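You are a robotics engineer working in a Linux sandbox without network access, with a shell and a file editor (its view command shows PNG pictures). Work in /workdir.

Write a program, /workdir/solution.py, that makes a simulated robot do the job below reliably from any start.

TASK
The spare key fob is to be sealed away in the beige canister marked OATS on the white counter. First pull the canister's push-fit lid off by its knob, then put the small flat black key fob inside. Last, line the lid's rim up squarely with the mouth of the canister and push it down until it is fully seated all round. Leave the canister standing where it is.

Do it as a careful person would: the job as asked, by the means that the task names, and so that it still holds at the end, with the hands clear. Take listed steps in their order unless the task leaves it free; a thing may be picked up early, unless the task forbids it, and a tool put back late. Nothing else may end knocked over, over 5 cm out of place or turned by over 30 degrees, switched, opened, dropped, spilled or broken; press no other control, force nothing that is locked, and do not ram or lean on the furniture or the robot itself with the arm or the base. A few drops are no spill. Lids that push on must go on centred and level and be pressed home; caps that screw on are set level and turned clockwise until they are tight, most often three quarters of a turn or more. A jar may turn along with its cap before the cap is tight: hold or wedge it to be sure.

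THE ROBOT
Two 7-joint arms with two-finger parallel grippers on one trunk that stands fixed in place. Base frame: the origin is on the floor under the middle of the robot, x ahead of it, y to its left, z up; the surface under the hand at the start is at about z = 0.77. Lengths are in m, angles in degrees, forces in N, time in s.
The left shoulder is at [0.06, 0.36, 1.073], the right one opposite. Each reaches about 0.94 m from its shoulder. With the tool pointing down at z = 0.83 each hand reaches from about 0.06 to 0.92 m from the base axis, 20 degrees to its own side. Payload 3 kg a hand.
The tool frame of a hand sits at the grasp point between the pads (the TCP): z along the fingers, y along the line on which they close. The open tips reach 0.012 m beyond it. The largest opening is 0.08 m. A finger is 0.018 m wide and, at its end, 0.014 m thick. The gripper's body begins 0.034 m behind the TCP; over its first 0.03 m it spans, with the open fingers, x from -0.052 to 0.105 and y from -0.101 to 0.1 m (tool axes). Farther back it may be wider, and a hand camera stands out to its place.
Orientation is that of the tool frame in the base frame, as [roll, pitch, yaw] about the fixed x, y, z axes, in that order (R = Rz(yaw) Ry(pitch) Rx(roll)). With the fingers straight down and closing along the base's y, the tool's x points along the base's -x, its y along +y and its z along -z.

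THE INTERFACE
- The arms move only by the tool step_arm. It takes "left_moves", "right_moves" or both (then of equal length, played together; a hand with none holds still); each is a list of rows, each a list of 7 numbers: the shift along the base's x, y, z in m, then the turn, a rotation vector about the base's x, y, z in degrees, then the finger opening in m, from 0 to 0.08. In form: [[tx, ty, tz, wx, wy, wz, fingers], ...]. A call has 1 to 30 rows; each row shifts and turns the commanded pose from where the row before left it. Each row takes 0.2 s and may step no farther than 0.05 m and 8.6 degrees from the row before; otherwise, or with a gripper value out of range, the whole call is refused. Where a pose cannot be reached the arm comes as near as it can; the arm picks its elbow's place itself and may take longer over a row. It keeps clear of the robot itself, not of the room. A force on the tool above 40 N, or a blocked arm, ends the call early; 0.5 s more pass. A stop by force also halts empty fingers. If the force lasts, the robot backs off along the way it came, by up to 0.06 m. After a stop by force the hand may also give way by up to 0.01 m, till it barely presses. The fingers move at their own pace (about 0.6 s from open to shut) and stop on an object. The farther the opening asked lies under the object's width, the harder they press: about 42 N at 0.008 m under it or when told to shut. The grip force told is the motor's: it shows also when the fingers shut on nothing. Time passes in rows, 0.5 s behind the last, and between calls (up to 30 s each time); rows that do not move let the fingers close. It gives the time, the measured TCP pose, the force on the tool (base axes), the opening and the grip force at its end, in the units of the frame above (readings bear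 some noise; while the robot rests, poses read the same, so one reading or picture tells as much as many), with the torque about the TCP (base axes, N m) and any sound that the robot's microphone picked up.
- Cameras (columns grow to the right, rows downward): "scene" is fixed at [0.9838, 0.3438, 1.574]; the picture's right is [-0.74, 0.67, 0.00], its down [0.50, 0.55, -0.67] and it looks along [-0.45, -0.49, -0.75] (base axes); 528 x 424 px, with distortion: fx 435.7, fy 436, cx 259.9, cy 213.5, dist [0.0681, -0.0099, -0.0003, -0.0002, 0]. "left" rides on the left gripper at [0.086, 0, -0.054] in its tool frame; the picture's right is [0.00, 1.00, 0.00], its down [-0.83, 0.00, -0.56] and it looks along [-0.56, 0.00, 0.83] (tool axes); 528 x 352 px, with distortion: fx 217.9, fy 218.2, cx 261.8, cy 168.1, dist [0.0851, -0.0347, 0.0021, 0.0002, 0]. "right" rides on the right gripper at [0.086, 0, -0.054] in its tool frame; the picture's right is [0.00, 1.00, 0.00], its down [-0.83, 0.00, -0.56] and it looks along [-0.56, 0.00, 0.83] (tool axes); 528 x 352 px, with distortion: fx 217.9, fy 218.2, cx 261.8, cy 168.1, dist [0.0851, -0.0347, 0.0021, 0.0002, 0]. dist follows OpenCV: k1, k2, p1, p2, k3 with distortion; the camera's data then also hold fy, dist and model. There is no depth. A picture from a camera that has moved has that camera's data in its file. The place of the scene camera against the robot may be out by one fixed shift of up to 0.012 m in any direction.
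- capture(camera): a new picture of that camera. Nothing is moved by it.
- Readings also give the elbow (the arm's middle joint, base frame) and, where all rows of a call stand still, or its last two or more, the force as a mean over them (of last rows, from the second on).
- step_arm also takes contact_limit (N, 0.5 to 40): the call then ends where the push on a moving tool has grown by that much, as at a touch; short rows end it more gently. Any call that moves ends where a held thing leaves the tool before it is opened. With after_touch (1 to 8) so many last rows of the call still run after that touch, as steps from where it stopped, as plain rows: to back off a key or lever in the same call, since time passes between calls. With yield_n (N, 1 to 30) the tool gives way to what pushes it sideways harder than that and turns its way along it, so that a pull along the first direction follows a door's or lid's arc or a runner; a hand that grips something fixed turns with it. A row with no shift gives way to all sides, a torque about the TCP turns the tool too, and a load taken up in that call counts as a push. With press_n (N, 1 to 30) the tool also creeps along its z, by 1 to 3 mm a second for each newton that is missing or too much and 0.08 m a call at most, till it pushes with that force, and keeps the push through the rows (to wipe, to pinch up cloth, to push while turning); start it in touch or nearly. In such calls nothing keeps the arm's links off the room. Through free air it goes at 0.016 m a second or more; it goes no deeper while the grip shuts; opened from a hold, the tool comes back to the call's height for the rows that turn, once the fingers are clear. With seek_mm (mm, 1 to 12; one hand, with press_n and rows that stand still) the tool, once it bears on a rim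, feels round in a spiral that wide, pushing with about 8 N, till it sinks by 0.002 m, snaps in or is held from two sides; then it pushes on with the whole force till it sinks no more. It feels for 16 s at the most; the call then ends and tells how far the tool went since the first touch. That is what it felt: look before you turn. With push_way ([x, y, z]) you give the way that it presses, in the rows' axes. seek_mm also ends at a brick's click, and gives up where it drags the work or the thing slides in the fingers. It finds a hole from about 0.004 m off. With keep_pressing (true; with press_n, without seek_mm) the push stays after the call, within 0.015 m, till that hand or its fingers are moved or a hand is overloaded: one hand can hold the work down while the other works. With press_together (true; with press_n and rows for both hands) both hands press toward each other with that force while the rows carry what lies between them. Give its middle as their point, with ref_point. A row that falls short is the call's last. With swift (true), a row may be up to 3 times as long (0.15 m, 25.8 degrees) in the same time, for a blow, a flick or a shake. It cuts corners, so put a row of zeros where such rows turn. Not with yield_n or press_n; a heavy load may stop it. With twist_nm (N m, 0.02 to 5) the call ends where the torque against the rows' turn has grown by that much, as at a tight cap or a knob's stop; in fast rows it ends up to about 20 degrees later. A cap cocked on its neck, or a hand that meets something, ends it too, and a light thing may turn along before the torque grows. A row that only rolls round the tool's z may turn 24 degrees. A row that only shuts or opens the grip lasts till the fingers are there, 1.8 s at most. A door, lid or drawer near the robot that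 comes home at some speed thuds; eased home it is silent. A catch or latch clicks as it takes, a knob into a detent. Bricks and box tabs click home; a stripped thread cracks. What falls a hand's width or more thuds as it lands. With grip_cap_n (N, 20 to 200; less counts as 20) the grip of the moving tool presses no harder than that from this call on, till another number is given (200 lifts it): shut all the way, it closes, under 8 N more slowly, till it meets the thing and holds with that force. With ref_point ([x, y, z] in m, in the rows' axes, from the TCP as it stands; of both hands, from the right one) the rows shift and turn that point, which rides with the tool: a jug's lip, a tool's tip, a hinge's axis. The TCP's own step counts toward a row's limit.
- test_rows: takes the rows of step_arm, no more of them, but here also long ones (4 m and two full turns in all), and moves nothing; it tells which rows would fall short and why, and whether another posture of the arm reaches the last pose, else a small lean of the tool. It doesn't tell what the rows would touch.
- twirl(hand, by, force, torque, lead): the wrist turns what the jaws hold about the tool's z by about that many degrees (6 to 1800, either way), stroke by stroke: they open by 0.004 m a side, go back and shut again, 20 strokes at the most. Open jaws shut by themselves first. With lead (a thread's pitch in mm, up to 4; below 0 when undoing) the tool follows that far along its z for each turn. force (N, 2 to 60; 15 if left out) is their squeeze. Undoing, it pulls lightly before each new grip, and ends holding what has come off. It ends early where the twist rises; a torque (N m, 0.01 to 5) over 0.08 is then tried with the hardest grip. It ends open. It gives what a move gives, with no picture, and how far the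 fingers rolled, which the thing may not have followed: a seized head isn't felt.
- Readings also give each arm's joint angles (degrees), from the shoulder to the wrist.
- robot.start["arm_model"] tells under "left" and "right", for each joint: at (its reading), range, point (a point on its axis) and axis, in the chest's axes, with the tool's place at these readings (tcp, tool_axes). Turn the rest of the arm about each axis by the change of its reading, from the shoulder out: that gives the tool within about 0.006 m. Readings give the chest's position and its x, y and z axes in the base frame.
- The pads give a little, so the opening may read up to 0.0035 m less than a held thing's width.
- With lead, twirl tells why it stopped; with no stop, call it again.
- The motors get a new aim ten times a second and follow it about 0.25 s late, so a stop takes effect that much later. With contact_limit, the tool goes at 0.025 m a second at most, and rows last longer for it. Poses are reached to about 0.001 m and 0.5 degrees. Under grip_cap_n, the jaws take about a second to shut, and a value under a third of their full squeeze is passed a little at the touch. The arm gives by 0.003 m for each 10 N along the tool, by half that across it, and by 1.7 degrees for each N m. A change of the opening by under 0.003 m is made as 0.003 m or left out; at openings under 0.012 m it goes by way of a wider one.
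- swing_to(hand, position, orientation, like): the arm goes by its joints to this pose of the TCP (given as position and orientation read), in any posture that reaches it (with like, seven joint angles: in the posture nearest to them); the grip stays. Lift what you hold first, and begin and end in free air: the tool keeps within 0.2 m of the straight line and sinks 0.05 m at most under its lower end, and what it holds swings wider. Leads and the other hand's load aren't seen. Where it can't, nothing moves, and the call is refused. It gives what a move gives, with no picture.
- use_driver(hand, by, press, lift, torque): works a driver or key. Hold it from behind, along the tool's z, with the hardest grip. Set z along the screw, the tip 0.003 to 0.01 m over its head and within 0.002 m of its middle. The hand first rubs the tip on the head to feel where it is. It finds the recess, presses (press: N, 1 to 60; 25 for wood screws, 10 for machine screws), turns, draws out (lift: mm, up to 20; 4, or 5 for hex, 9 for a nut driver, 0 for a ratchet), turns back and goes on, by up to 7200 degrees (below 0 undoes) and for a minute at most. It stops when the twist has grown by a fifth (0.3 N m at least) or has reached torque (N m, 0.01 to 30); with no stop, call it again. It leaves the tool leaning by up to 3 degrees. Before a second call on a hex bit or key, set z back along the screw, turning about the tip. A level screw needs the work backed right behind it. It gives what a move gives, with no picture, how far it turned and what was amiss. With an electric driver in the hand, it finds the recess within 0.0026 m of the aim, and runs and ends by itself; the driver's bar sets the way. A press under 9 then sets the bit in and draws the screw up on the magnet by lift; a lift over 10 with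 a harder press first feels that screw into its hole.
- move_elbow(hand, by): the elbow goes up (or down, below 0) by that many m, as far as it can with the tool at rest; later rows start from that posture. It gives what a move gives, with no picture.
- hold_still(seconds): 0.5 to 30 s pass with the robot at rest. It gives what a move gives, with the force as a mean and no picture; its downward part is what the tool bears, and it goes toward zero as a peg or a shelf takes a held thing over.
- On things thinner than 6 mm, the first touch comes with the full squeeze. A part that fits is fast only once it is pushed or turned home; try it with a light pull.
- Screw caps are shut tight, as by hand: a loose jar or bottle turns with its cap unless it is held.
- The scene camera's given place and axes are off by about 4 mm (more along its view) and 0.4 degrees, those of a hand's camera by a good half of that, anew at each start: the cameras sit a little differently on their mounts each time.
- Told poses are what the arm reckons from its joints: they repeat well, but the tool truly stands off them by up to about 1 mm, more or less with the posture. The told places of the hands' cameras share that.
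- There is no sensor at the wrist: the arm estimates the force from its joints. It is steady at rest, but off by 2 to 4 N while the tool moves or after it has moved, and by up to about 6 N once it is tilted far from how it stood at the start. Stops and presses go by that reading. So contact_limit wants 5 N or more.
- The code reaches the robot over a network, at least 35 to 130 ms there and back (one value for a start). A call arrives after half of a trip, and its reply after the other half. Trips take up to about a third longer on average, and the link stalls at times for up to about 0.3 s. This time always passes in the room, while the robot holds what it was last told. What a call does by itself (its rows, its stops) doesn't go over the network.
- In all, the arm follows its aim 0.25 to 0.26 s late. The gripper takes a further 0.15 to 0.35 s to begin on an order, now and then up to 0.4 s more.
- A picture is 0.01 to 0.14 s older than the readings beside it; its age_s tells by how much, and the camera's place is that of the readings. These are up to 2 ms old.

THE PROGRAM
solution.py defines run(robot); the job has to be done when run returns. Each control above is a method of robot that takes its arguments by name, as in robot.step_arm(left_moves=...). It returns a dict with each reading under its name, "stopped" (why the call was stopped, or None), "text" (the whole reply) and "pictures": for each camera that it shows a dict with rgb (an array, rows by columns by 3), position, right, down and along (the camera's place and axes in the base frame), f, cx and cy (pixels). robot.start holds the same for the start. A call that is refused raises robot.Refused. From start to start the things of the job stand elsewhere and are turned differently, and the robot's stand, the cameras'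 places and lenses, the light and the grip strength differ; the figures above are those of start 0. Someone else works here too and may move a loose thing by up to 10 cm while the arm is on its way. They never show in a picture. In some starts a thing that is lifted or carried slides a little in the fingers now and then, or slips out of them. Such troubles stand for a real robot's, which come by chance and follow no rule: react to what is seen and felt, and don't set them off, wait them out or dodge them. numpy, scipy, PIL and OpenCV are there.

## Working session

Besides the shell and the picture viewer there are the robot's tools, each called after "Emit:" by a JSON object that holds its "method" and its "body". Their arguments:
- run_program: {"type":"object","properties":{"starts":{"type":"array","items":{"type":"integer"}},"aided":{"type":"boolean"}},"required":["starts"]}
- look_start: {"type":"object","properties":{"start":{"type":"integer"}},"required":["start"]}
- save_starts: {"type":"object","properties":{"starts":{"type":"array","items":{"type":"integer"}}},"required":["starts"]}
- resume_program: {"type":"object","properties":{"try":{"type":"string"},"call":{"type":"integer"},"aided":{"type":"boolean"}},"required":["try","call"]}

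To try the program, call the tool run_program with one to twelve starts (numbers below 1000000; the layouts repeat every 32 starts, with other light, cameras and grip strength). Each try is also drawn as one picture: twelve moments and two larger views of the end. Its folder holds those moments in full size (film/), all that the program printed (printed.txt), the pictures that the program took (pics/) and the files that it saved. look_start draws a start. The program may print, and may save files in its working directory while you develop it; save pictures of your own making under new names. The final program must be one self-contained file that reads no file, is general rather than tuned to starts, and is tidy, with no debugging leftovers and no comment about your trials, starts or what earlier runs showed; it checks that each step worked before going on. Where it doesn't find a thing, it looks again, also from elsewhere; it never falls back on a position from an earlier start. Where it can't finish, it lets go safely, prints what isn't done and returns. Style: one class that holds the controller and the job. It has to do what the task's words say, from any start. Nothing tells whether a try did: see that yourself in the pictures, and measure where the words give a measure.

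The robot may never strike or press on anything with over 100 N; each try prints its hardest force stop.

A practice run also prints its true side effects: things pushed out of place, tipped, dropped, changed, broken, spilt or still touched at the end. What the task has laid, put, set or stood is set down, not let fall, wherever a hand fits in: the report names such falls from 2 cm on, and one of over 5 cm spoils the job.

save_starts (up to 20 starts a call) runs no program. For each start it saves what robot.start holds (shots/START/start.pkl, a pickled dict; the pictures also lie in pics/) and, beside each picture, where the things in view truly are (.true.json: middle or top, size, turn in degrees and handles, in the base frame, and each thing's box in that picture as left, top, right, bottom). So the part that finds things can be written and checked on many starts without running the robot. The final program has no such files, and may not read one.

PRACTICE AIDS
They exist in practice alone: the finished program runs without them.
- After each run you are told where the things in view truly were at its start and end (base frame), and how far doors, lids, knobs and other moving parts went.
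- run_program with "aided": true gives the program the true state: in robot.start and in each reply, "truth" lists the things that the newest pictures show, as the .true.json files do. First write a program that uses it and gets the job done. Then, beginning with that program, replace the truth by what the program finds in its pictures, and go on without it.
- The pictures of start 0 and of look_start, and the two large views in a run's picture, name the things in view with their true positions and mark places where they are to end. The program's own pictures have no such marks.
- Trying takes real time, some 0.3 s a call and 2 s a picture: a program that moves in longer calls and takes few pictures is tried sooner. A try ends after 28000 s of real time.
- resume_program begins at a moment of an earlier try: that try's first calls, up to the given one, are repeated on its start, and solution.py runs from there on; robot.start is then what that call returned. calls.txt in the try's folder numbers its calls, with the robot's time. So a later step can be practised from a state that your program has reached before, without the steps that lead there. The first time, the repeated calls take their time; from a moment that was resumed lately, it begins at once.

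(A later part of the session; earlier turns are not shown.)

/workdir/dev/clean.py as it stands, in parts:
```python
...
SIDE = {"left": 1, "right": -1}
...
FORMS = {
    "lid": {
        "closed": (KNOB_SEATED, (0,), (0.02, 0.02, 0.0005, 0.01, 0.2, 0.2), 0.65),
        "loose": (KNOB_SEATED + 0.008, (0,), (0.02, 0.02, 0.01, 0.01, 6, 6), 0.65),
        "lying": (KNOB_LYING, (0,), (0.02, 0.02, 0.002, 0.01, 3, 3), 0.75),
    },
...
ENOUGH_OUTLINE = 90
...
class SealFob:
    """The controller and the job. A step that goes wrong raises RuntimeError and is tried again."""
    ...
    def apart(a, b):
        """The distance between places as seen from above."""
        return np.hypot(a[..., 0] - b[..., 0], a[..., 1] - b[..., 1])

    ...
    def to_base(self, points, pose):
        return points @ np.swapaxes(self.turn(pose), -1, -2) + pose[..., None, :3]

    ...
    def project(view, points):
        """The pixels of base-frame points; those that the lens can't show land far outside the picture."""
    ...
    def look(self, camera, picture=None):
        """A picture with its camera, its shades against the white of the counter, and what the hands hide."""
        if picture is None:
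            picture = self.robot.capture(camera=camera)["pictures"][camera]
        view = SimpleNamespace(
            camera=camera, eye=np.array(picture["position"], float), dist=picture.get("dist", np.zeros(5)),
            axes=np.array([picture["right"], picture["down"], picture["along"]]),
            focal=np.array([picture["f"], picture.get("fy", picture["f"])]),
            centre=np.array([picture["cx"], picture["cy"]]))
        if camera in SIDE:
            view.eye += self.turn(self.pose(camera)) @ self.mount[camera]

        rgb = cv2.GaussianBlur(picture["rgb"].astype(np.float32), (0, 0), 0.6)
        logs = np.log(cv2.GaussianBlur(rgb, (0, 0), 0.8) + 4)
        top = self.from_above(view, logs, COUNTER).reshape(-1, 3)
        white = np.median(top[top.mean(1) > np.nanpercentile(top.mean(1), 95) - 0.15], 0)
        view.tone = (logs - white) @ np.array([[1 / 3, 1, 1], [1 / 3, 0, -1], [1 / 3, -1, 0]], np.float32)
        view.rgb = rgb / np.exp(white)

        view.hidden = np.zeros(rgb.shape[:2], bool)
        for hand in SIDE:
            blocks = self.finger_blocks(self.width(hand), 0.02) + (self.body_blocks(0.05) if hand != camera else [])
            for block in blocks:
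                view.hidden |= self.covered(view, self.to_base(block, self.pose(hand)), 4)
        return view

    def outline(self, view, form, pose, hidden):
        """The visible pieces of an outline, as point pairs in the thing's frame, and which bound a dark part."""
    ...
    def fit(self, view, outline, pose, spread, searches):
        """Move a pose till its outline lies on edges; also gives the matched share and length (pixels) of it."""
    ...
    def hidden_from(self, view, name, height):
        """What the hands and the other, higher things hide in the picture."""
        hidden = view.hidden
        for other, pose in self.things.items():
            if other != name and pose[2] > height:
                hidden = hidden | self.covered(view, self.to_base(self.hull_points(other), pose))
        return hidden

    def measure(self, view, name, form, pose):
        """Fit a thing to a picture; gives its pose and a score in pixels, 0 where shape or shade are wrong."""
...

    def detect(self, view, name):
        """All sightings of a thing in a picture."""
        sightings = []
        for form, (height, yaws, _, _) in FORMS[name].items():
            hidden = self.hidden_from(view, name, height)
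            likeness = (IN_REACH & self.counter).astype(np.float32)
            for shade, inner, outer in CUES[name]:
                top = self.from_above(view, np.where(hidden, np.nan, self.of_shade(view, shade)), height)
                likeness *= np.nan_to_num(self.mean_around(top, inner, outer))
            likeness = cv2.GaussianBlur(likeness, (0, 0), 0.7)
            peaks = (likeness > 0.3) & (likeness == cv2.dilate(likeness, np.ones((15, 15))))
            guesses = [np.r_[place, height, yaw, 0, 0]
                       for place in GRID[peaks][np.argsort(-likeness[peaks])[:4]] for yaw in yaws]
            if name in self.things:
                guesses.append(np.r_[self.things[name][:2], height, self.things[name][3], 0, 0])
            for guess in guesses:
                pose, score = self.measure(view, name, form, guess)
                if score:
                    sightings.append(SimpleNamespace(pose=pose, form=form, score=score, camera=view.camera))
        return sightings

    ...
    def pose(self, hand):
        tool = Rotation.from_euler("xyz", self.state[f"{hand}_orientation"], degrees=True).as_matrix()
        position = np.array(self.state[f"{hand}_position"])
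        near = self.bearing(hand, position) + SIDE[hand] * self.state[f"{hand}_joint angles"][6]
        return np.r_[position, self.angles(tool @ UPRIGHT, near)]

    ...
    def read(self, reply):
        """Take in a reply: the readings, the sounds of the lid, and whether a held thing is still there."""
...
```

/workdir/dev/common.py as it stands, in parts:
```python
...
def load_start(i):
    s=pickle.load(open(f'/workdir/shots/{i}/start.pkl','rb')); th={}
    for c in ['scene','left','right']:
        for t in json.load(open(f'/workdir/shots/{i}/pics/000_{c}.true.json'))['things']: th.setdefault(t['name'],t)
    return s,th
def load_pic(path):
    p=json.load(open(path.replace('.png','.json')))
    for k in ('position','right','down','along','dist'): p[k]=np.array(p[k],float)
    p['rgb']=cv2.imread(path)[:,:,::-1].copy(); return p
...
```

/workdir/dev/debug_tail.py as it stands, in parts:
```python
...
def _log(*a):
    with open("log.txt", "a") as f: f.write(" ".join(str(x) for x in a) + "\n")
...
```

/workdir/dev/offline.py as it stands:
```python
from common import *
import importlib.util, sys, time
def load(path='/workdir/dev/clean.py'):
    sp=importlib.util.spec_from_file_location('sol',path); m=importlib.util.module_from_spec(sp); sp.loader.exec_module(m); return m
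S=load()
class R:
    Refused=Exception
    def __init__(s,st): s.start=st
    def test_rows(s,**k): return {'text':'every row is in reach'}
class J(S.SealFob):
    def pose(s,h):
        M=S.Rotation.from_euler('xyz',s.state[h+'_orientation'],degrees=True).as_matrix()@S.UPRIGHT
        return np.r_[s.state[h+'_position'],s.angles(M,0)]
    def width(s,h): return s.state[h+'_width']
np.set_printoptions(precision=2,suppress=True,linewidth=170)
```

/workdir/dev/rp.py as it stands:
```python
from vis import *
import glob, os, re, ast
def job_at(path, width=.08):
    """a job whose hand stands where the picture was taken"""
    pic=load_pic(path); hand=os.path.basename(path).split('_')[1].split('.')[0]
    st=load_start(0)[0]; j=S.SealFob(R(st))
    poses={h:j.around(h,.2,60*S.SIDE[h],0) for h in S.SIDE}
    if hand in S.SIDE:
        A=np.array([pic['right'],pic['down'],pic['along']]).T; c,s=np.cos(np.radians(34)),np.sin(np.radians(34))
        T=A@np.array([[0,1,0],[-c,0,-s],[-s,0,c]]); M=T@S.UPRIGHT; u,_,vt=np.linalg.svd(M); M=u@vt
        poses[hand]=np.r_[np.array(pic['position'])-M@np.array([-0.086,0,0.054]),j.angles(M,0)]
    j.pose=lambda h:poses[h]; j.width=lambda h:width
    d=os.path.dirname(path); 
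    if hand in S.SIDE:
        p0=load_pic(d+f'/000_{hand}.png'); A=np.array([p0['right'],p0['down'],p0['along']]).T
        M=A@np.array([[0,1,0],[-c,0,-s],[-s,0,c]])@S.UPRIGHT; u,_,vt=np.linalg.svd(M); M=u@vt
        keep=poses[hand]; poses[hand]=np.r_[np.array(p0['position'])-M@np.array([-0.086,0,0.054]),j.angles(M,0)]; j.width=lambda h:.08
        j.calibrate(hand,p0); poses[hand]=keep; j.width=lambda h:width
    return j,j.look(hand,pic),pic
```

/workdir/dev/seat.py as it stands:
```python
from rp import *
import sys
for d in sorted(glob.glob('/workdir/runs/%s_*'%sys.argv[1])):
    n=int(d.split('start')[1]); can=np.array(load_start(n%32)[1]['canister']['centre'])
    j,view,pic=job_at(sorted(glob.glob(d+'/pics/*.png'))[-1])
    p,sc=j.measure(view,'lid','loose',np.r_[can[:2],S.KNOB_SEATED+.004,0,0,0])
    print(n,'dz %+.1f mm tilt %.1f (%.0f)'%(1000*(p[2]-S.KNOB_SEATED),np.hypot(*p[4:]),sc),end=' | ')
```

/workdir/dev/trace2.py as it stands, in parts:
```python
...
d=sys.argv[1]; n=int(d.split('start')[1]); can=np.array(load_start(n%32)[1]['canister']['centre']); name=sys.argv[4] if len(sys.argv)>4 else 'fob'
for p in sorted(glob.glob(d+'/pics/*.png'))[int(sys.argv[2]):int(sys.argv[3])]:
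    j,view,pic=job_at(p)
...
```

View /workdir/t.png

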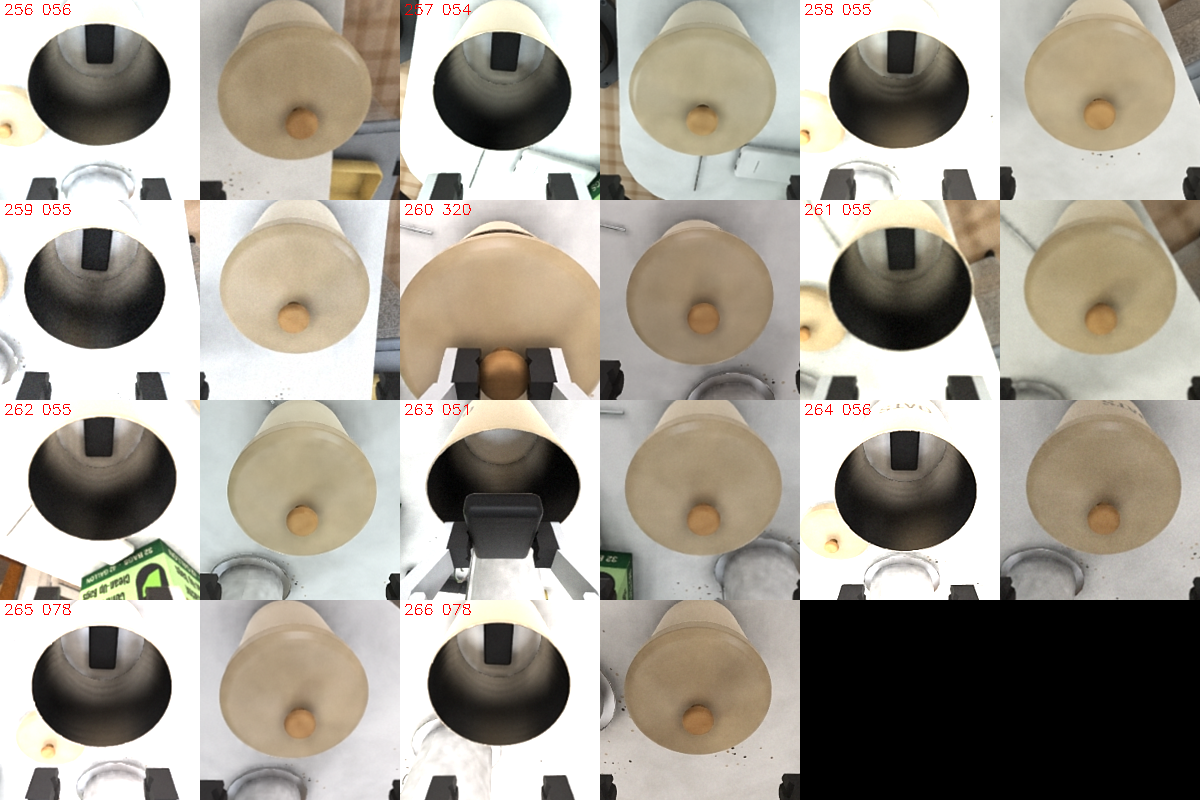

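```bash
cd /workdir/dev; python verify.py 035; cp ../t.png ../t35.png; python seat.py 035; echo; python verify.py 036; cp ../t.png ../t36.png; python seat.py 036; echo; ls ../runs | tail -34 | tr '\n' ' '; cat ../runs/034_start260/printed.txt; ls ../runs/034_start263/pics | grep png | tr '\n' ' '
```

```text
267 dz +0.8 mm tilt 0.2 (449) | 268 dz +0.4 mm tilt 0.2 (488) | 269 dz +0.5 mm tilt 0.2 (440) | 270 dz +0.3 mm tilt 0.1 (453) | 271 dz +0.4 mm tilt 0.3 (443) | 272 dz +1.3 mm tilt 0.3 (481) | 273 dz +0.1 mm tilt 0.6 (459) | 274 dz +0.4 mm tilt 0.5 (465) | 275 dz +0.2 mm tilt 0.3 (457) | 276 dz +1.5 mm tilt 0.1 (434) | 277 dz +0.8 mm tilt 0.1 (438) | 
278 dz +0.9 mm tilt 0.2 (461) | 279 dz +1.2 mm tilt 0.2 (421) | 280 dz +0.5 mm tilt 0.2 (453) | 281 dz +1.3 mm tilt 0.1 (487) | 282 dz +0.7 mm tilt 0.5 (507) | 283 dz -8.8 mm tilt 1.2 (0) | 284 dz +0.2 mm tilt 0.2 (458) | 285 dz +1.1 mm tilt 0.6 (443) | 286 dz +0.7 mm tilt 0.5 (370) | 287 dz +0.2 mm tilt 0.5 (501) | 
032_start244 033_start219 034_start256 034_start257 034_start258 034_start259 034_start260 034_start261 034_start262 034_start263 034_start264 034_start265 034_start266 035_start267 035_start268 035_start269 035_start270 035_start271 035_start272 035_start273 035_start274 035_start275 035_start276 035_start277 036_start278 036_start279 036_start280 036_start281 036_start282 036_start283 036_start284 036_start285 036_start286 036_start287 Trouble: the fob slipped from the fingers.
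Trouble: the lid slipped from the fingers.
Trouble: the hand met something on its way to the lid.
Trouble: the lid won't line up with the mouth.
Trouble: the lid won't line up with the mouth.
Trouble: the lid won't line up with the mouth.
Trouble: the lid won't line up with the mouth.
Trouble: the lid won't line up with the mouth.
Done: the fob is in the canister and the lid is pressed home.
000_left.png 000_right.png 000_scene.png 005_right.png 007_right.png 009_right.png 014_right.png 026_right.png 033_left.png 037_left.png 039_left.png 048_left.png 051_left.png 053_left.png 057_left.png 061_left.png 064_left.png 066_left.png 071_left.png 075_left.png 092_left.png 108_left.png 
```

View /workdir/t35.png

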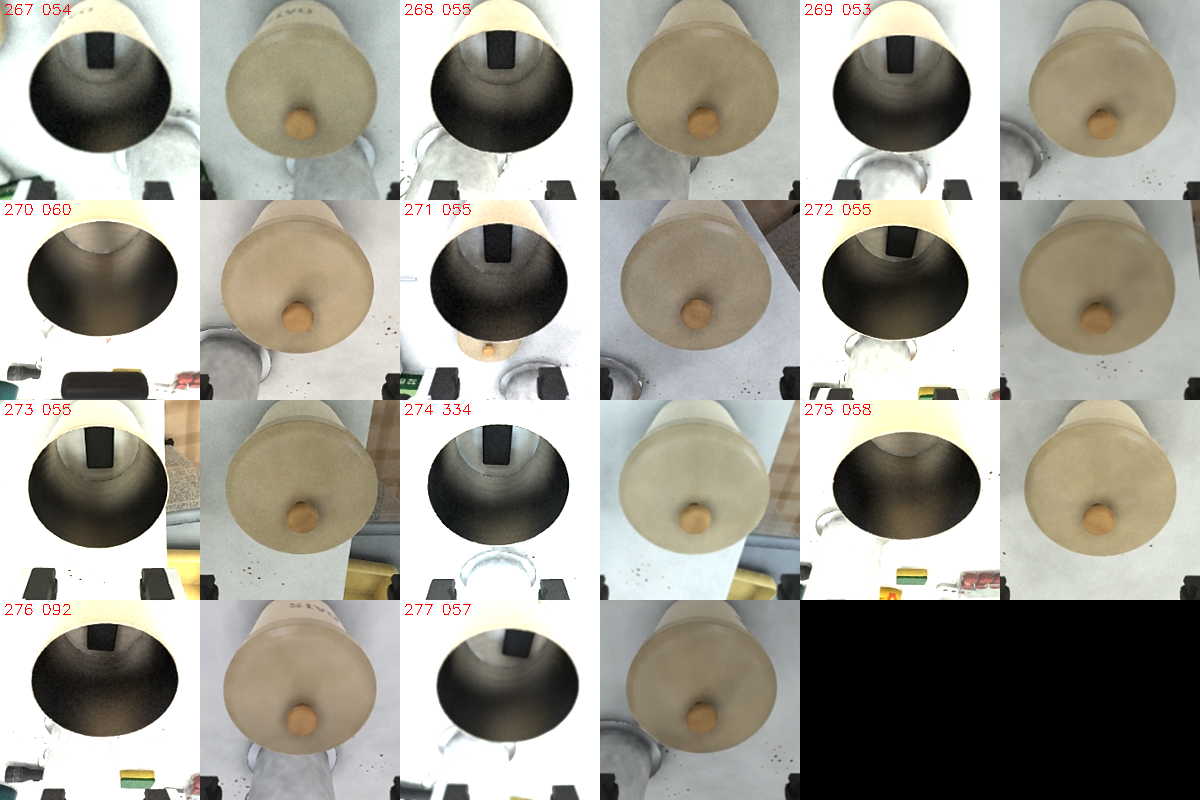

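View /workdir/t36.png

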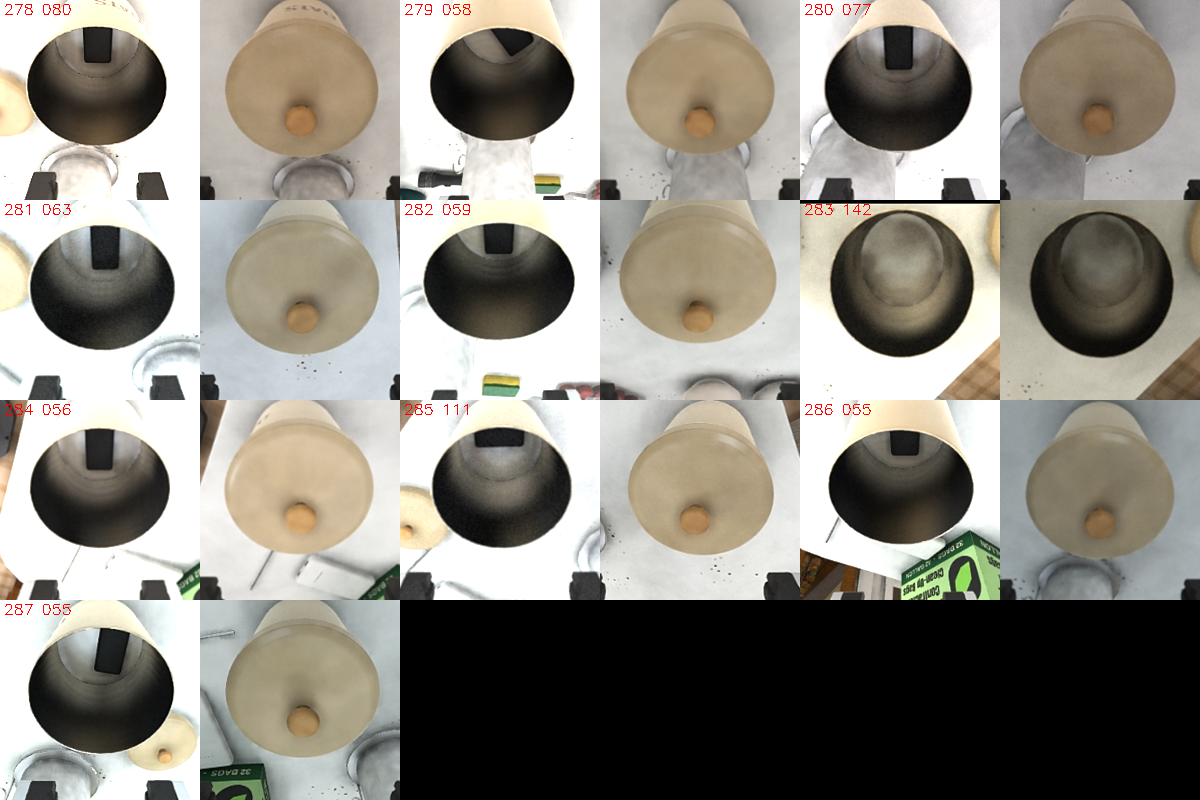

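```bash
cd /workdir/dev; cat > verify2.py <<'EOF'
"""Strip of all hand pictures over the open canister for given run folders."""
import sys,glob,json,os,cv2,numpy as np
sys.path.insert(0,'/workdir/dev')
from vis import *
def crop(path,pt,half,size=150):
    pic=load_pic(path); A=np.array([pic['right'],pic['down'],pic['along']]); q=A@(np.array(pt)-pic['position'])
    if q[2]<.05: return None
    u,v=q[0]/q[2]*pic['f']+pic['cx'],q[1]/q[2]*pic['f']+pic['cy']; h=half/q[2]*pic['f']
    M=np.array([[2*h/size,0,u-h],[0,2*h/size,v-h]])
    return cv2.warpAffine(np.ascontiguousarray(pic['rgb'][...,::-1]),M,(size,size),flags=cv2.INTER_CUBIC|cv2.WARP_INVERSE_MAP)
rows=[]
for name in sys.argv[1:]:
    d=glob.glob('/workdir/runs/*_start%s'%name)[-1]
    n=int(name); can=np.array(load_start(n%32)[1]['canister']['centre'])
    tiles=[]
    for p in sorted(p for p in glob.glob(d+'/pics/*.png') if 'scene' not in p and '/000_' not in p):
        r=np.hypot(*(np.array(json.load(open(p[:-3]+'json'))['position'])[:2]-can[:2]))
        c=crop(p,[*can[:2],.905],.075)
        if c is None or r>.15: continue
        m=c[55:80,55:95].astype(float).mean((0,1))
        if (m[2]-m[0])>25 and m.mean()>90: continue
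        c=np.clip(c*1.4,0,255).astype(np.uint8); cv2.putText(c,'%d %s'%(n,os.path.basename(p)[:3]),(3,14),0,.45,(0,0,255),1); tiles.append(c)
    tiles=tiles[:8]
    while len(tiles)<8: tiles.append(np.zeros((150,150,3),np.uint8))
    rows.append(np.hstack(tiles))
cv2.imwrite('/workdir/t.png',np.vstack(rows))
EOF
python verify2.py 260 263 270 275
```

```text
(no output)
```

View /workdir/t.png

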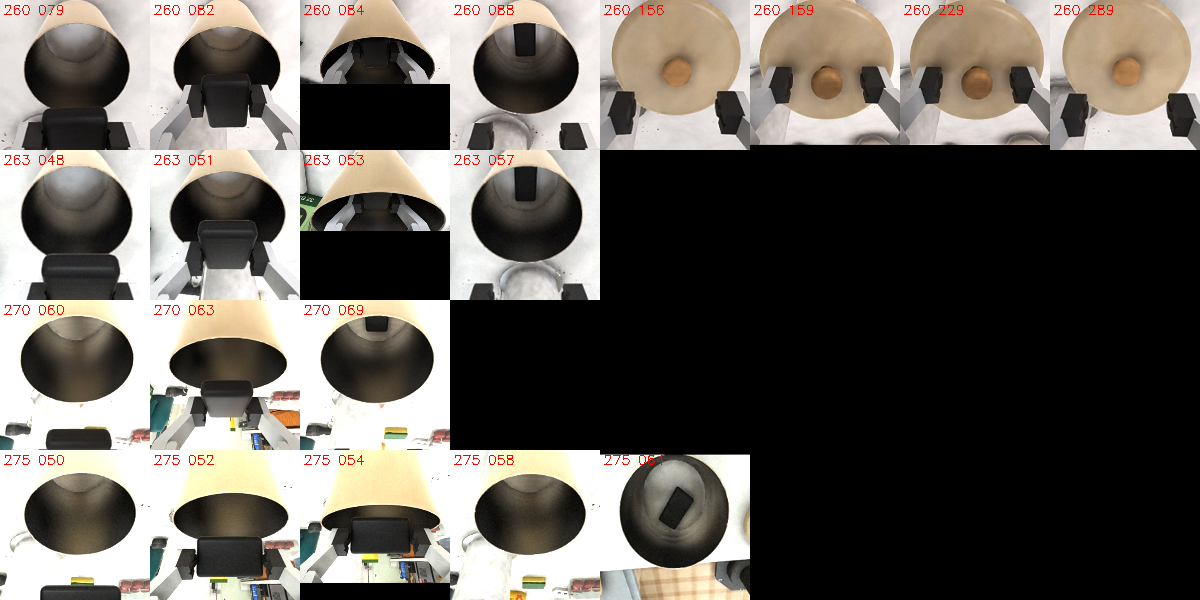

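```bash
cd /workdir/dev; cat debug_tail.py; cat mk.sh; cat rp.py; sed -n 1,60p ../runs/035_start274/calls.txt | cut -c1-170; cat ../runs/035_start274/printed.txt
```

```text
# ======================================================================= development logging
import time as _time, traceback as _tb
_LOG = []
def _log(*a):
    with open("log.txt", "a") as f: f.write(" ".join(str(x) for x in a) + "\n")
def _p(p): return "[%.4f %.4f %.4f|%.1f %.1f %.1f]" % tuple(p)
class _Robot:
    def __init__(s, r): s._r = r; s.n = 0; s.job = None; s.truth = {}; s.start = r.start; s.Refused = r.Refused; s.upd(r.start)
    def upd(s, rep):
        t = rep.get("truth")
        for x in t if isinstance(t, list) else []: s.truth[x["name"]] = x
    def __getattr__(s, name):
        f = getattr(s._r, name)
        def call(**k):
            s.n += 1; rep = f(**k); s.upd(rep)
            if name == "test_rows":
                if "every" not in rep["text"]: _log(s.n, "  test", rep["text"][:220])
            elif name == "capture": _log(s.n, "  capture", k["camera"])
            else:
                h = "left" if "left_moves" in k else "right"; old = s.job.state; s.job.state = rep
                tr = " ".join("%s(%.3f %.3f %.3f t%s)" % (n[0], *s.truth[n]["centre"], s.truth[n]["tilt"]) for n in ("canister", "lid", "key fob") if n in s.truth)
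                _log(s.n, "  %.0fs" % rep["time_s"], h[0], len(k.get(h + "_moves", [])), "c" if "contact_limit" in k else "", _p(s.job.pose(h)), "F", rep[h + "_wrist_force"], "w", rep[h + "_width"], "q7", rep[h + "_joint angles"][6],
                     "STOP " + rep["stopped"][:110] if rep["stopped"] else "", [l for l in rep["text"].splitlines() if l.startswith("heard")] or "", tr)
                s.job.state = old
            return rep
        return call
class _Job(SealFob):
    def note(s, name, g):
        t = s.robot.truth.get({"fob": "key fob"}.get(name, name)); e = ""
        if t: e = "err mm %s" % np.round((g.pose[:3] - t["centre"] - np.array([0, 0, {"lid": .017, "canister": .068, "fob": 0}[name]])) * 1000, 1)
        _log("    see", name, g.form, g.camera, _p(g.pose), "%.0f/%.0f" % (g.score, g.support), e); super().note(name, g)
    def choose(s, options, purpose):
        costs = {h: round(float(o[1].min()), 2) for h, o in options.items()}
        _log("  CHOOSE", purpose, costs)
        h, p = super().choose(options, purpose); _log("    ->", h, _p(p), np.round(np.ravel(s.strain(h, p[None])), 3)); return h, p
    def see_held_lid(s, hand):
        v = super().see_held_lid(hand); _log("    held lid", _p(s.things["lid"]), "grip", _p(s.held.grip)); return v
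    def fob_shows_inside(s, view):
        r = super().fob_shows_inside(view); can = s.things["canister"]
        mouth = s.covered(view, s.to_base(s.models["open"][0][0], can), -2) & ~view.hidden
        floor = s.from_above(view, np.where(mouth, view.tone[..., 0], np.nan), FOB_LYING + 0.006)
        floor = floor[(s.apart(GRID, can) < 0.04) & np.isfinite(floor)]
        _log("    inside", r, len(floor), np.percentile(floor, [5, 25, 50, 90]).round(2) if len(floor) else "", (floor < np.percentile(floor, 90) - 0.9).sum() if len(floor) else ""); return r
    def fob_strokes(s):
        r = super().fob_strokes(); _log('  strokes', [x[:2].round(2).tolist() for x in r[:4]]); return r
    def back_off(s):
        if _tb.format_exc().startswith("Trace"): _log("TROUBLE", _tb.format_exc().strip().splitlines()[-1], [f.name for f in _tb.extract_tb(__import__("sys").exc_info()[2])])
        super().back_off()
def run(robot):
    if 'left' not in robot.start.get('pictures', {}):
        robot.start['pictures'] = {c: robot.capture(camera=c)['pictures'][c] for c in ('left', 'right', 'scene')}
    r = _Robot(robot); j = _Job(r); r.job = j; t = _time.process_time()
    j.run(); _log("mount", {h: np.round(m * 1000, 1).tolist() for h, m in j.mount.items()}); print("calls", r.n, "sim", j.state["time_s"], "cpu %.0f" % (_time.process_time() - t))
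#!/bin/sh
cd /workdir/dev
if [ "$1" = clean ]; then cp clean.py ../solution.py; else cat clean.py debug_tail.py > ../solution.py; fi
python -m py_compile ../solution.py && wc -l clean.py
from vis import *
import glob, os, re, ast
def job_at(path, width=.08):
    """a job whose hand stands where the picture was taken"""
    pic=load_pic(path); hand=os.path.basename(path).split('_')[1].split('.')[0]
    st=load_start(0)[0]; j=S.SealFob(R(st))
    poses={h:j.around(h,.2,60*S.SIDE[h],0) for h in S.SIDE}
    if hand in S.SIDE:
        A=np.array([pic['right'],pic['down'],pic['along']]).T; c,s=np.cos(np.radians(34)),np.sin(np.radians(34))
        T=A@np.array([[0,1,0],[-c,0,-s],[-s,0,c]]); M=T@S.UPRIGHT; u,_,vt=np.linalg.svd(M); M=u@vt
        poses[hand]=np.r_[np.array(pic['position'])-M@np.array([-0.086,0,0.054]),j.angles(M,0)]
    j.pose=lambda h:poses[h]; j.width=lambda h:width
    d=os.path.dirname(path); 
    if hand in S.SIDE:
        p0=load_pic(d+f'/000_{hand}.png'); A=np.array([p0['right'],p0['down'],p0['along']]).T
        M=A@np.array([[0,1,0],[-c,0,-s],[-s,0,c]])@S.UPRIGHT; u,_,vt=np.linalg.svd(M); M=u@vt
        keep=poses[hand]; poses[hand]=np.r_[np.array(p0['position'])-M@np.array([-0.086,0,0.054]),j.angles(M,0)]; j.width=lambda h:.08
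        j.calibrate(hand,p0); poses[hand]=keep; j.width=lambda h:width
    return j,j.look(hand,pic),pic
1 3.3 s step_arm
2 3.3 s test_rows
3 5.5 s step_arm
4 5.6 s capture
5 7.6 s step_arm
6 7.7 s capture
7 9.9 s step_arm
8 10.0 s capture
9 11.9 s step_arm
10 13.7 s step_arm
11 14.8 s step_arm
12 14.9 s capture
13 15.4 s test_rows
14 17.8 s step_arm
15 24.3 s step_arm
16 25.9 s step_arm
17 27.9 s step_arm
18 29.1 s step_arm
19 30.2 s step_arm
20 32.6 s step_arm
21 32.7 s capture
22 45.0 s step_arm
23 45.1 s test_rows
24 51.6 s step_arm
25 51.7 s capture
26 59.1 s step_arm
27 60.9 s step_arm
28 61.0 s capture
29 63.0 s hold_still
30 70.1 s step_arm
31 70.2 s capture
32 70.5 s capture
33 70.7 s capture
34 71.0 s capture
35 71.2 s capture
36 80.0 s test_rows
37 87.4 s step_arm
38 89.1 s step_arm
39 89.2 s capture
40 95.8 s step_arm
41 97.6 s step_arm
42 97.7 s capture
43 98.7 s step_arm
44 98.8 s capture
45 99.0 s capture
46 99.2 s capture
47 101.1 s hold_still
48 107.7 s step_arm
49 110.2 s step_arm
50 110.3 s capture
51 110.6 s capture
52 110.7 s capture
53 111.0 s capture
54 111.2 s capture
55 118.9 s test_rows
56 126.6 s step_arm
57 127.7 s step_arm
58 127.8 s capture
59 134.4 s step_arm
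60 136.3 s step_arm
Trouble: there is no clear way to reach the fob.
Trouble: there is no clear way to reach the fob.
Trouble: there is no clear way to reach the fob.
Trouble: there is no clear way to reach the fob.
Trouble: there is no clear way to reach the fob.
Trouble: there is no clear way to reach the fob.
Trouble: there is no clear way to reach the fob.
Trouble: the fob slipped from the fingers.
Trouble: the fob slipped from the fingers.
Trouble: the fob slipped from the fingers.
Trouble: the fob slipped from the fingers.
Trouble: the lid slipped from the fingers.
Done: the fob is in the canister and the lid is pressed home.
```

```bash
cd /workdir/dev; python - <<'EOF'
s=open('debug_tail.py').read()
if 'def detect' not in s:
    s=s.replace('''    def fob_strokes(s):''','''    def detect(s, view, name):
        r = super().detect(view, name)
        if view.camera in SIDE and name in s.things and max([x.score for x in r], default=0) < ENOUGH_OUTLINE and s.apart(s.pose(view.camera), s.things[name]) < 0.1:
            import pickle
            _log("    MISSED", name, view.camera, s.robot.n, [round(x.score) for x in r])
            pickle.dump(dict(view=vars(view), name=name, things=s.things, counter=s.counter, mount=s.mount, state={k: v for k, v in s.state.items() if k not in ("pictures",)}), open("miss_%03d.pkl" % s.robot.n, "wb"))
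        return r
    def fob_strokes(s):''')
    open('debug_tail.py','w').write(s)
EOF
./mk.sh; cat lg.sh
```

```text
1070 clean.py
#!/bin/sh
# lg.sh run from to : compact log
cut -c1-260 /workdir/runs/$1/log.txt | sed -e 's/stopped in row \([0-9]*\) ([a-z]* hand): the force on the tool changed.*/touch/' -e 's/ \+/ /g' | sed -n "${2:-1},${3:-400}p"
```

Emit:
{"method": "run_program", "body": {"starts": [274]}}

```text
start 274: the program ran to its end; ended at 139 s after 93 calls; force stops 0; side effects: none; picture: runs/037_start274/film.png
truly, at the start (base frame, m): canister middle [0.703, -0.083, 0.837], turned 169.0 degrees; key fob middle [0.899, 0.22, 0.776], turned 57.0 degrees; lid middle [0.703, -0.083, 0.913], turned 169.0 degrees; plant stake middle [0.544, -0.29, 0.772], turned -132.0 degrees; power bank middle [0.643, -0.382, 0.778], turned -133.0 degrees; paper towel roll middle [0.933, -0.24, 0.918], turned -135.0 degrees
truly, at the end (base frame, m): canister middle [0.705, -0.084, 0.837], turned 169.0 degrees; key fob middle [0.71, -0.077, 0.78], turned 178.0 degrees; plant stake middle [0.544, -0.29, 0.772], turned -132.0 degrees
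truly, parts that move: litter bin lid turns from 0 (shut) to 80 (open) degrees: -0 at the start, -0 to -0 on the way, -0 at the end; litter bin clasp turns from 0 (shut) to 80 (open) degrees: -0 at the start, -0 to -0 on the way, -0 at the end
Done: the fob is in the canister and the lid is pressed home.
calls 93 sim 139.3 cpu 12
```

Emit:
{"method": "resume_program", "body": {"try": "035_start274", "call": 30}}

```text
start 274: the program ran to its end; ended at 568 s after 224 calls; force stops 0; side effects: none; picture: runs/038_start274/film.png
truly, at the start (base frame, m): canister middle [0.703, -0.083, 0.837], turned 169.0 degrees; key fob middle [0.899, 0.22, 0.776], turned 57.0 degrees; lid middle [0.703, -0.083, 0.913], turned 169.0 degrees; plant stake middle [0.544, -0.29, 0.772], turned -132.0 degrees; power bank middle [0.643, -0.382, 0.778], turned -133.0 degrees; paper towel roll middle [0.933, -0.24, 0.918], turned -135.0 degrees
truly, at the end (base frame, m): canister middle [0.703, -0.084, 0.837], turned 169.0 degrees; key fob middle [0.982, 0.201, 0.776], turned 58.0 degrees; plant stake middle [0.544, -0.29, 0.772], turned -132.0 degrees
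truly, parts that move: litter bin lid turns from 0 (shut) to 80 (open) degrees: -0 at the start, -0 to -0 on the way, -0 at the end; litter bin clasp turns from 0 (shut) to 80 (open) degrees: -0 at the start, -0 to -0 on the way, -0 at the end
Trouble: there is no clear way to reach the fob.
Trouble: there is no clear way to reach the fob.
Trouble: there is no clear way to reach the fob.
Trouble: there is no clear way to reach the fob.
Trouble: there is no clear way to reach the fob.
Trouble: there is no clear way to reach the fob.
Trouble: there is no clear way to reach the fob.
Trouble: there is no clear way to reach the fob.
Trouble: there is no clear way to reach the fob.
Trouble: there is no clear way to reach the fob.
Trouble: there is no clear way to reach the fob.
Trouble: there is no clear way to reach the fob.
Not done: the fob is not in the canister; the lid is not pressed home.
calls 221 sim 567.9 cpu 145
```

```bash
cd /workdir/dev; ./lg.sh 038_start274 1 60; ls ../runs/038_start274 | head -30
```

```text
 see lid lying right [0.5389 -0.1733 0.8088|0.0 -0.2 0.0] 135/332 
 see fob flat left [0.9780 0.2015 0.7760|60.5 0.0 0.0] 52/162 
1 capture right
 see canister open right [0.7035 -0.0866 0.9050|-0.0 0.0 -0.0] 183/183 
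 strokes [[-0.12, -0.05], [-0.07, 0.03], [-0.08, 0.0], [-0.09, -0.09]]
 CHOOSE reach the fob {'left': 8.63, 'right': inf}
 -> left [0.9404 0.2349 0.8017|-170.9 -54.0 -10.0] [ 0.714 -99.101]
3 89s l 30 [0.8630 0.2448 1.0283|-169.9 -44.3 -7.5] F [-1.6, 1.1, -0.4] w 0.08 q7 -132.0 
4 91s l 2 [0.9401 0.2350 0.9905|-170.5 -53.9 -9.8] F [-1.4, -0.9, 0.9] w 0.08 q7 -123.8 
5 capture left
 see fob flat left [0.9796 0.2009 0.7759|57.7 0.0 0.0] 145/145 
6 98s l 30 c [0.9433 0.2350 0.8403|-172.7 -53.7 -9.7] F [-0.9, -0.8, 2.1] w 0.08 q7 -115.8 
7 100s l 6 c [0.9435 0.2348 0.8107|-173.2 -53.7 -9.7] F [-1.0, -0.2, 0.2] w 0.08 q7 -115.2 
8 capture left
 MISSED fob left 8 []
9 capture right
10 capture scene
 see fob flat scene [0.9863 0.1871 0.7760|57.9 -0.0 -0.0] 84/84 
 CHOOSE reach the fob {'left': inf, 'right': inf}
TROUBLE RuntimeError: there is no clear way to reach the fob ['run', 'put_fob_in', 'drag_fob', 'approach', 'choose', 'choose']
11 103s r 0 [0.4805 -0.3589 1.1998|25.2 -0.4 -0.1] F [-0.4, 1.9, -0.9] w 0.0257 q7 -18.6 
12 109s l 30 [0.5184 0.3463 1.1994|-56.1 -0.1 0.3] F [-0.4, -1.1, 0.2] w 0.08 q7 -53.6 
13 112s l 5 [0.4794 0.3595 1.1999|-25.1 -0.2 0.3] F [0.0, -0.4, 0.1] w 0.08 q7 -24.9 
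14 capture right
 see lid lying right [0.5389 -0.1734 0.8088|0.0 -0.2 -0.1] 134/134 
15 capture right
 see canister open right [0.7037 -0.0866 0.9050|-0.0 0.0 0.0] 183/183 
16 capture right
17 capture left
18 capture scene
 see fob flat left [0.9785 0.2020 0.7760|60.2 0.0 0.0] 52/162 
 strokes [[-0.12, -0.05], [-0.07, 0.03], [-0.08, 0.0], [-0.09, -0.09]]
 CHOOSE reach the fob {'left': 8.67, 'right': inf}
 -> left [0.9408 0.2354 0.8017|-170.9 -54.0 -10.0] [ 0.715 -99.331]
20 130s l 30 [0.8653 0.2455 1.0293|-170.1 -44.2 -7.7] F [-0.6, -0.1, 1.3] w 0.08 q7 -130.0 
21 131s l 2 [0.9425 0.2348 0.9901|-170.7 -54.0 -10.2] F [-0.2, -1.7, 1.7] w 0.08 q7 -121.4 
22 capture left
 see fob flat left [0.9797 0.2008 0.7759|57.7 0.0 0.0] 146/146 
23 138s l 30 c [0.9418 0.2354 0.8396|-173.3 -53.9 -10.4] F [-1.7, 0.0, 0.9] w 0.08 q7 -112.4 
24 140s l 6 c [0.9417 0.2352 0.8093|-173.8 -53.9 -10.3] F [-0.7, -2.1, 1.7] w 0.08 q7 -111.7 
25 capture left
 see fob flat left [0.9784 0.2001 0.7748|57.1 -0.0 0.0] 116/116 
26 141s l 2 c [0.9410 0.2334 0.8027|-173.9 -54.4 -9.8] F [-0.6, -2.3, 0.8] w 0.08 q7 -110.7 
27 capture left
 MISSED fob left 27 []
28 capture right
29 capture scene
 see fob flat scene [0.9863 0.1871 0.7760|57.9 -0.0 -0.0] 86/86 
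 CHOOSE reach the fob {'left': inf, 'right': inf}
TROUBLE RuntimeError: there is no clear way to reach the fob ['run', 'put_fob_in', 'drag_fob', 'approach', 'choose', 'choose']
30 144s r 0 [0.4805 -0.3589 1.1998|25.2 -0.4 -0.1] F [-1.2, 1.7, 1.0] w 0.0257 q7 -18.1 
31 150s l 30 [0.5179 0.3425 1.2002|-63.9 0.2 -0.0] F [-0.8, -0.3, 0.1] w 0.08 q7 -61.6 
32 153s l 6 [0.4803 0.3595 1.1997|-25.2 0.1 -0.0] F [0.2, -0.5, 0.6] w 0.08 q7 -25.9 
33 capture right
 see lid lying right [0.5388 -0.1734 0.8088|0.0 -0.3 0.0] 134/134 
34 capture right
 see canister open right [0.7037 -0.0865 0.9050|-0.0 0.0 -0.0] 183/183 
35 capture right
36 capture left
37 capture scene
calls.txt
film
film.png
log.txt
miss_008.pkl
miss_027.pkl
miss_046.pkl
miss_064.pkl
miss_081.pkl
miss_100.pkl
miss_119.pkl
miss_138.pkl
miss_158.pkl
miss_178.pkl
miss_197.pkl
miss_216.pkl
pics
printed.txt
solution.py
```

```bash
cd /workdir/dev; cat > miss.py <<'EOF'
import sys,glob,pickle
from vis import *
from types import SimpleNamespace
tiles=[]
for f in sorted(glob.glob('/workdir/runs/%s/miss_*.pkl'%sys.argv[1]))[:6]:
    d=pickle.load(open(f,'rb')); v=SimpleNamespace(**d['view'])
    j=S.SealFob(R(load_start(0)[0])); j.state=d['state']; j.things=d['things']; j.counter=d['counter']; j.mount=d['mount']
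    name=d['name']; form=list(S.FORMS[name])[-1]; pose=j.things[name].copy(); pose[2]=S.FORMS[name][form][0]
    hidden=j.hidden_from(v,name,pose[2])
    p,share,m=j.fit(v,lambda at:j.outline(v,form,at,hidden),pose,S.FORMS[name][form][2],(9,6,4,2.5,2.5,2.5))
    print(f[-7:],np.round(pose,4),np.round(p,4),round(share,2),round(m),j.measure(v,name,form,pose)[1], [round(x.score) for x in j.detect(v,name)], np.round(j.mount[v.camera]*1000,1))
    im=np.clip(v.rgb*200,0,255).astype(np.uint8)[...,::-1].copy(); im[hidden]=im[hidden]//2+np.array([60,0,0],np.uint8)
    k=4; c=j.project(v,pose[None,:3])[0].astype(int); x0,y0=max(c[0]-70,0),max(c[1]-50,0)
    im=cv2.resize(im[y0:y0+100,x0:x0+140],None,fx=k,fy=k,interpolation=cv2.INTER_CUBIC)
    for at,col in ((pose,(0,255,0)),(p,(0,0,255))):
        e,_=j.outline(v,form,at,hidden)
        for q in j.project(v,j.to_base(e.mean(1),at)): cv2.circle(im,(int((q[0]-x0+.5)*k),int((q[1]-y0+.5)*k)),1,col,-1)
    t=np.zeros((400,560,3),np.uint8); t[:im.shape[0],:im.shape[1]]=im; tiles.append(t)
cv2.imwrite('/workdir/t.png',np.hstack(tiles[:2]))
EOF
python miss.py 038_start274
```

```text
008.pkl [ 0.98  0.2   0.78 57.67  0.    0.  ] [ 0.98  0.2   0.77 57.17 -0.    0.  ] 0.74 187 0.0 [] [1.3 0.2 0.4]
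027.pkl [ 0.98  0.2   0.78 57.13 -0.    0.  ] [ 0.98  0.2   0.77 57.25 -0.    0.  ] 0.74 197 0.0 [] [1.3 0.2 0.4]
046.pkl [ 0.98  0.2   0.78 57.86 -0.    0.  ] [ 0.98  0.2   0.77 57.17 -0.    0.01] 0.75 197 0.0 [] [1.3 0.2 0.4]
064.pkl [ 0.98  0.2   0.78 57.65  0.    0.  ] [ 0.98  0.2   0.77 57.09 -0.    0.  ] 0.75 186 0.0 [] [1.3 0.2 0.4]
081.pkl [ 0.98  0.2   0.78 57.68  0.    0.  ] [ 0.98  0.2   0.77 57.2  -0.    0.  ] 0.75 187 0.0 [] [1.3 0.2 0.4]
100.pkl [ 0.98  0.2   0.78 57.16 -0.    0.  ] [ 0.98  0.2   0.77 57.32  0.    0.  ] 0.71 189 0.0 [] [1.3 0.2 0.4]
```

View /workdir/t.png

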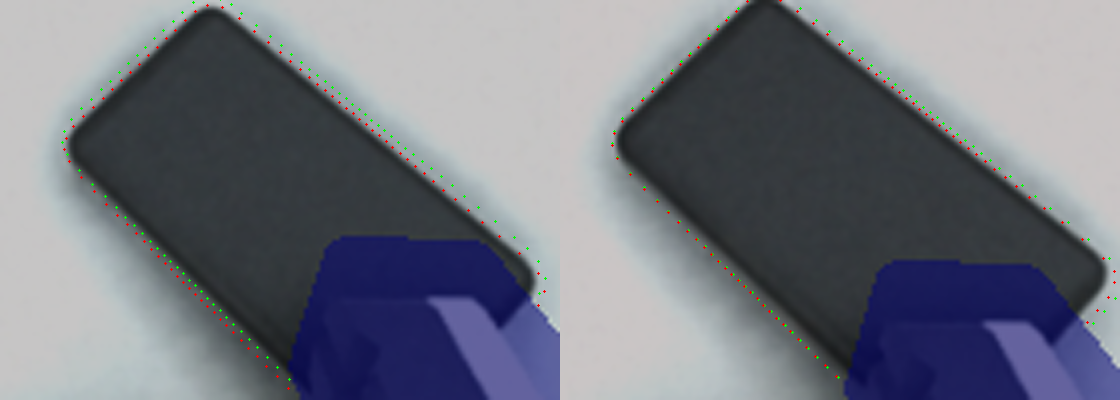

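```bash
cd /workdir/dev; cat slips.py; python slips.py 2>&1 | tail -40; cat ed.py
```

```text
import glob,re,sys
for d in sorted(glob.glob('runs/0*_start*')):
    if int(d[5:8])<int(sys.argv[1]): continue
    try: L=open(d+'/log.txt').read().splitlines()
    except: continue
    out=[]
    for i,l in enumerate(L):
        m=re.match(r'\d+\s+\d+s (\w) 1\s+\[(\S+) (\S+) (\S+)\|(\S+) (\S+) (\S+)\] F (\[.*?\]) w (\S+)',l)
        if m and 0.028<float(m[9])<0.07 and float(m[4])<0.80:
            res='ok'
            for k in L[i+1:i+14]:
                if 'left the tool' in k or ' w 0.0 ' in k:
                    res='SLIP@'+re.search(r'(\S+)\|',k)[1]; break
                if 'inside' in k: break
            out.append('%s z%s lean%s w%s Fz%s %s'%(m[1],m[4][1:],m[6],m[9][2:],eval(m[8])[2],res))
    print(d[5:],' | '.join(out))
import sys
P='/workdir/dev/clean.py'
class Ed:
    def __enter__(s): s.s=open(P).read(); return s
    def __exit__(s,t,*a):
        if t is None: open(P,'w').write(s.s)
    def rep(s,a,b):
        assert s.s.count(a)==1,(s.s.count(a),a); s.s=s.s.replace(a,b)
    def method(s,name,new):
        a=s.s.index('    def %s('%name)
        import re
        m=re.compile(r'\n(    def |    @|    # ---|\ndef )').search(s.s,a+10); b=m.start()+1
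        s.s=s.s[:a]+(new.strip('\n')+'\n\n' if new.strip() else '')+s.s[b:]
```

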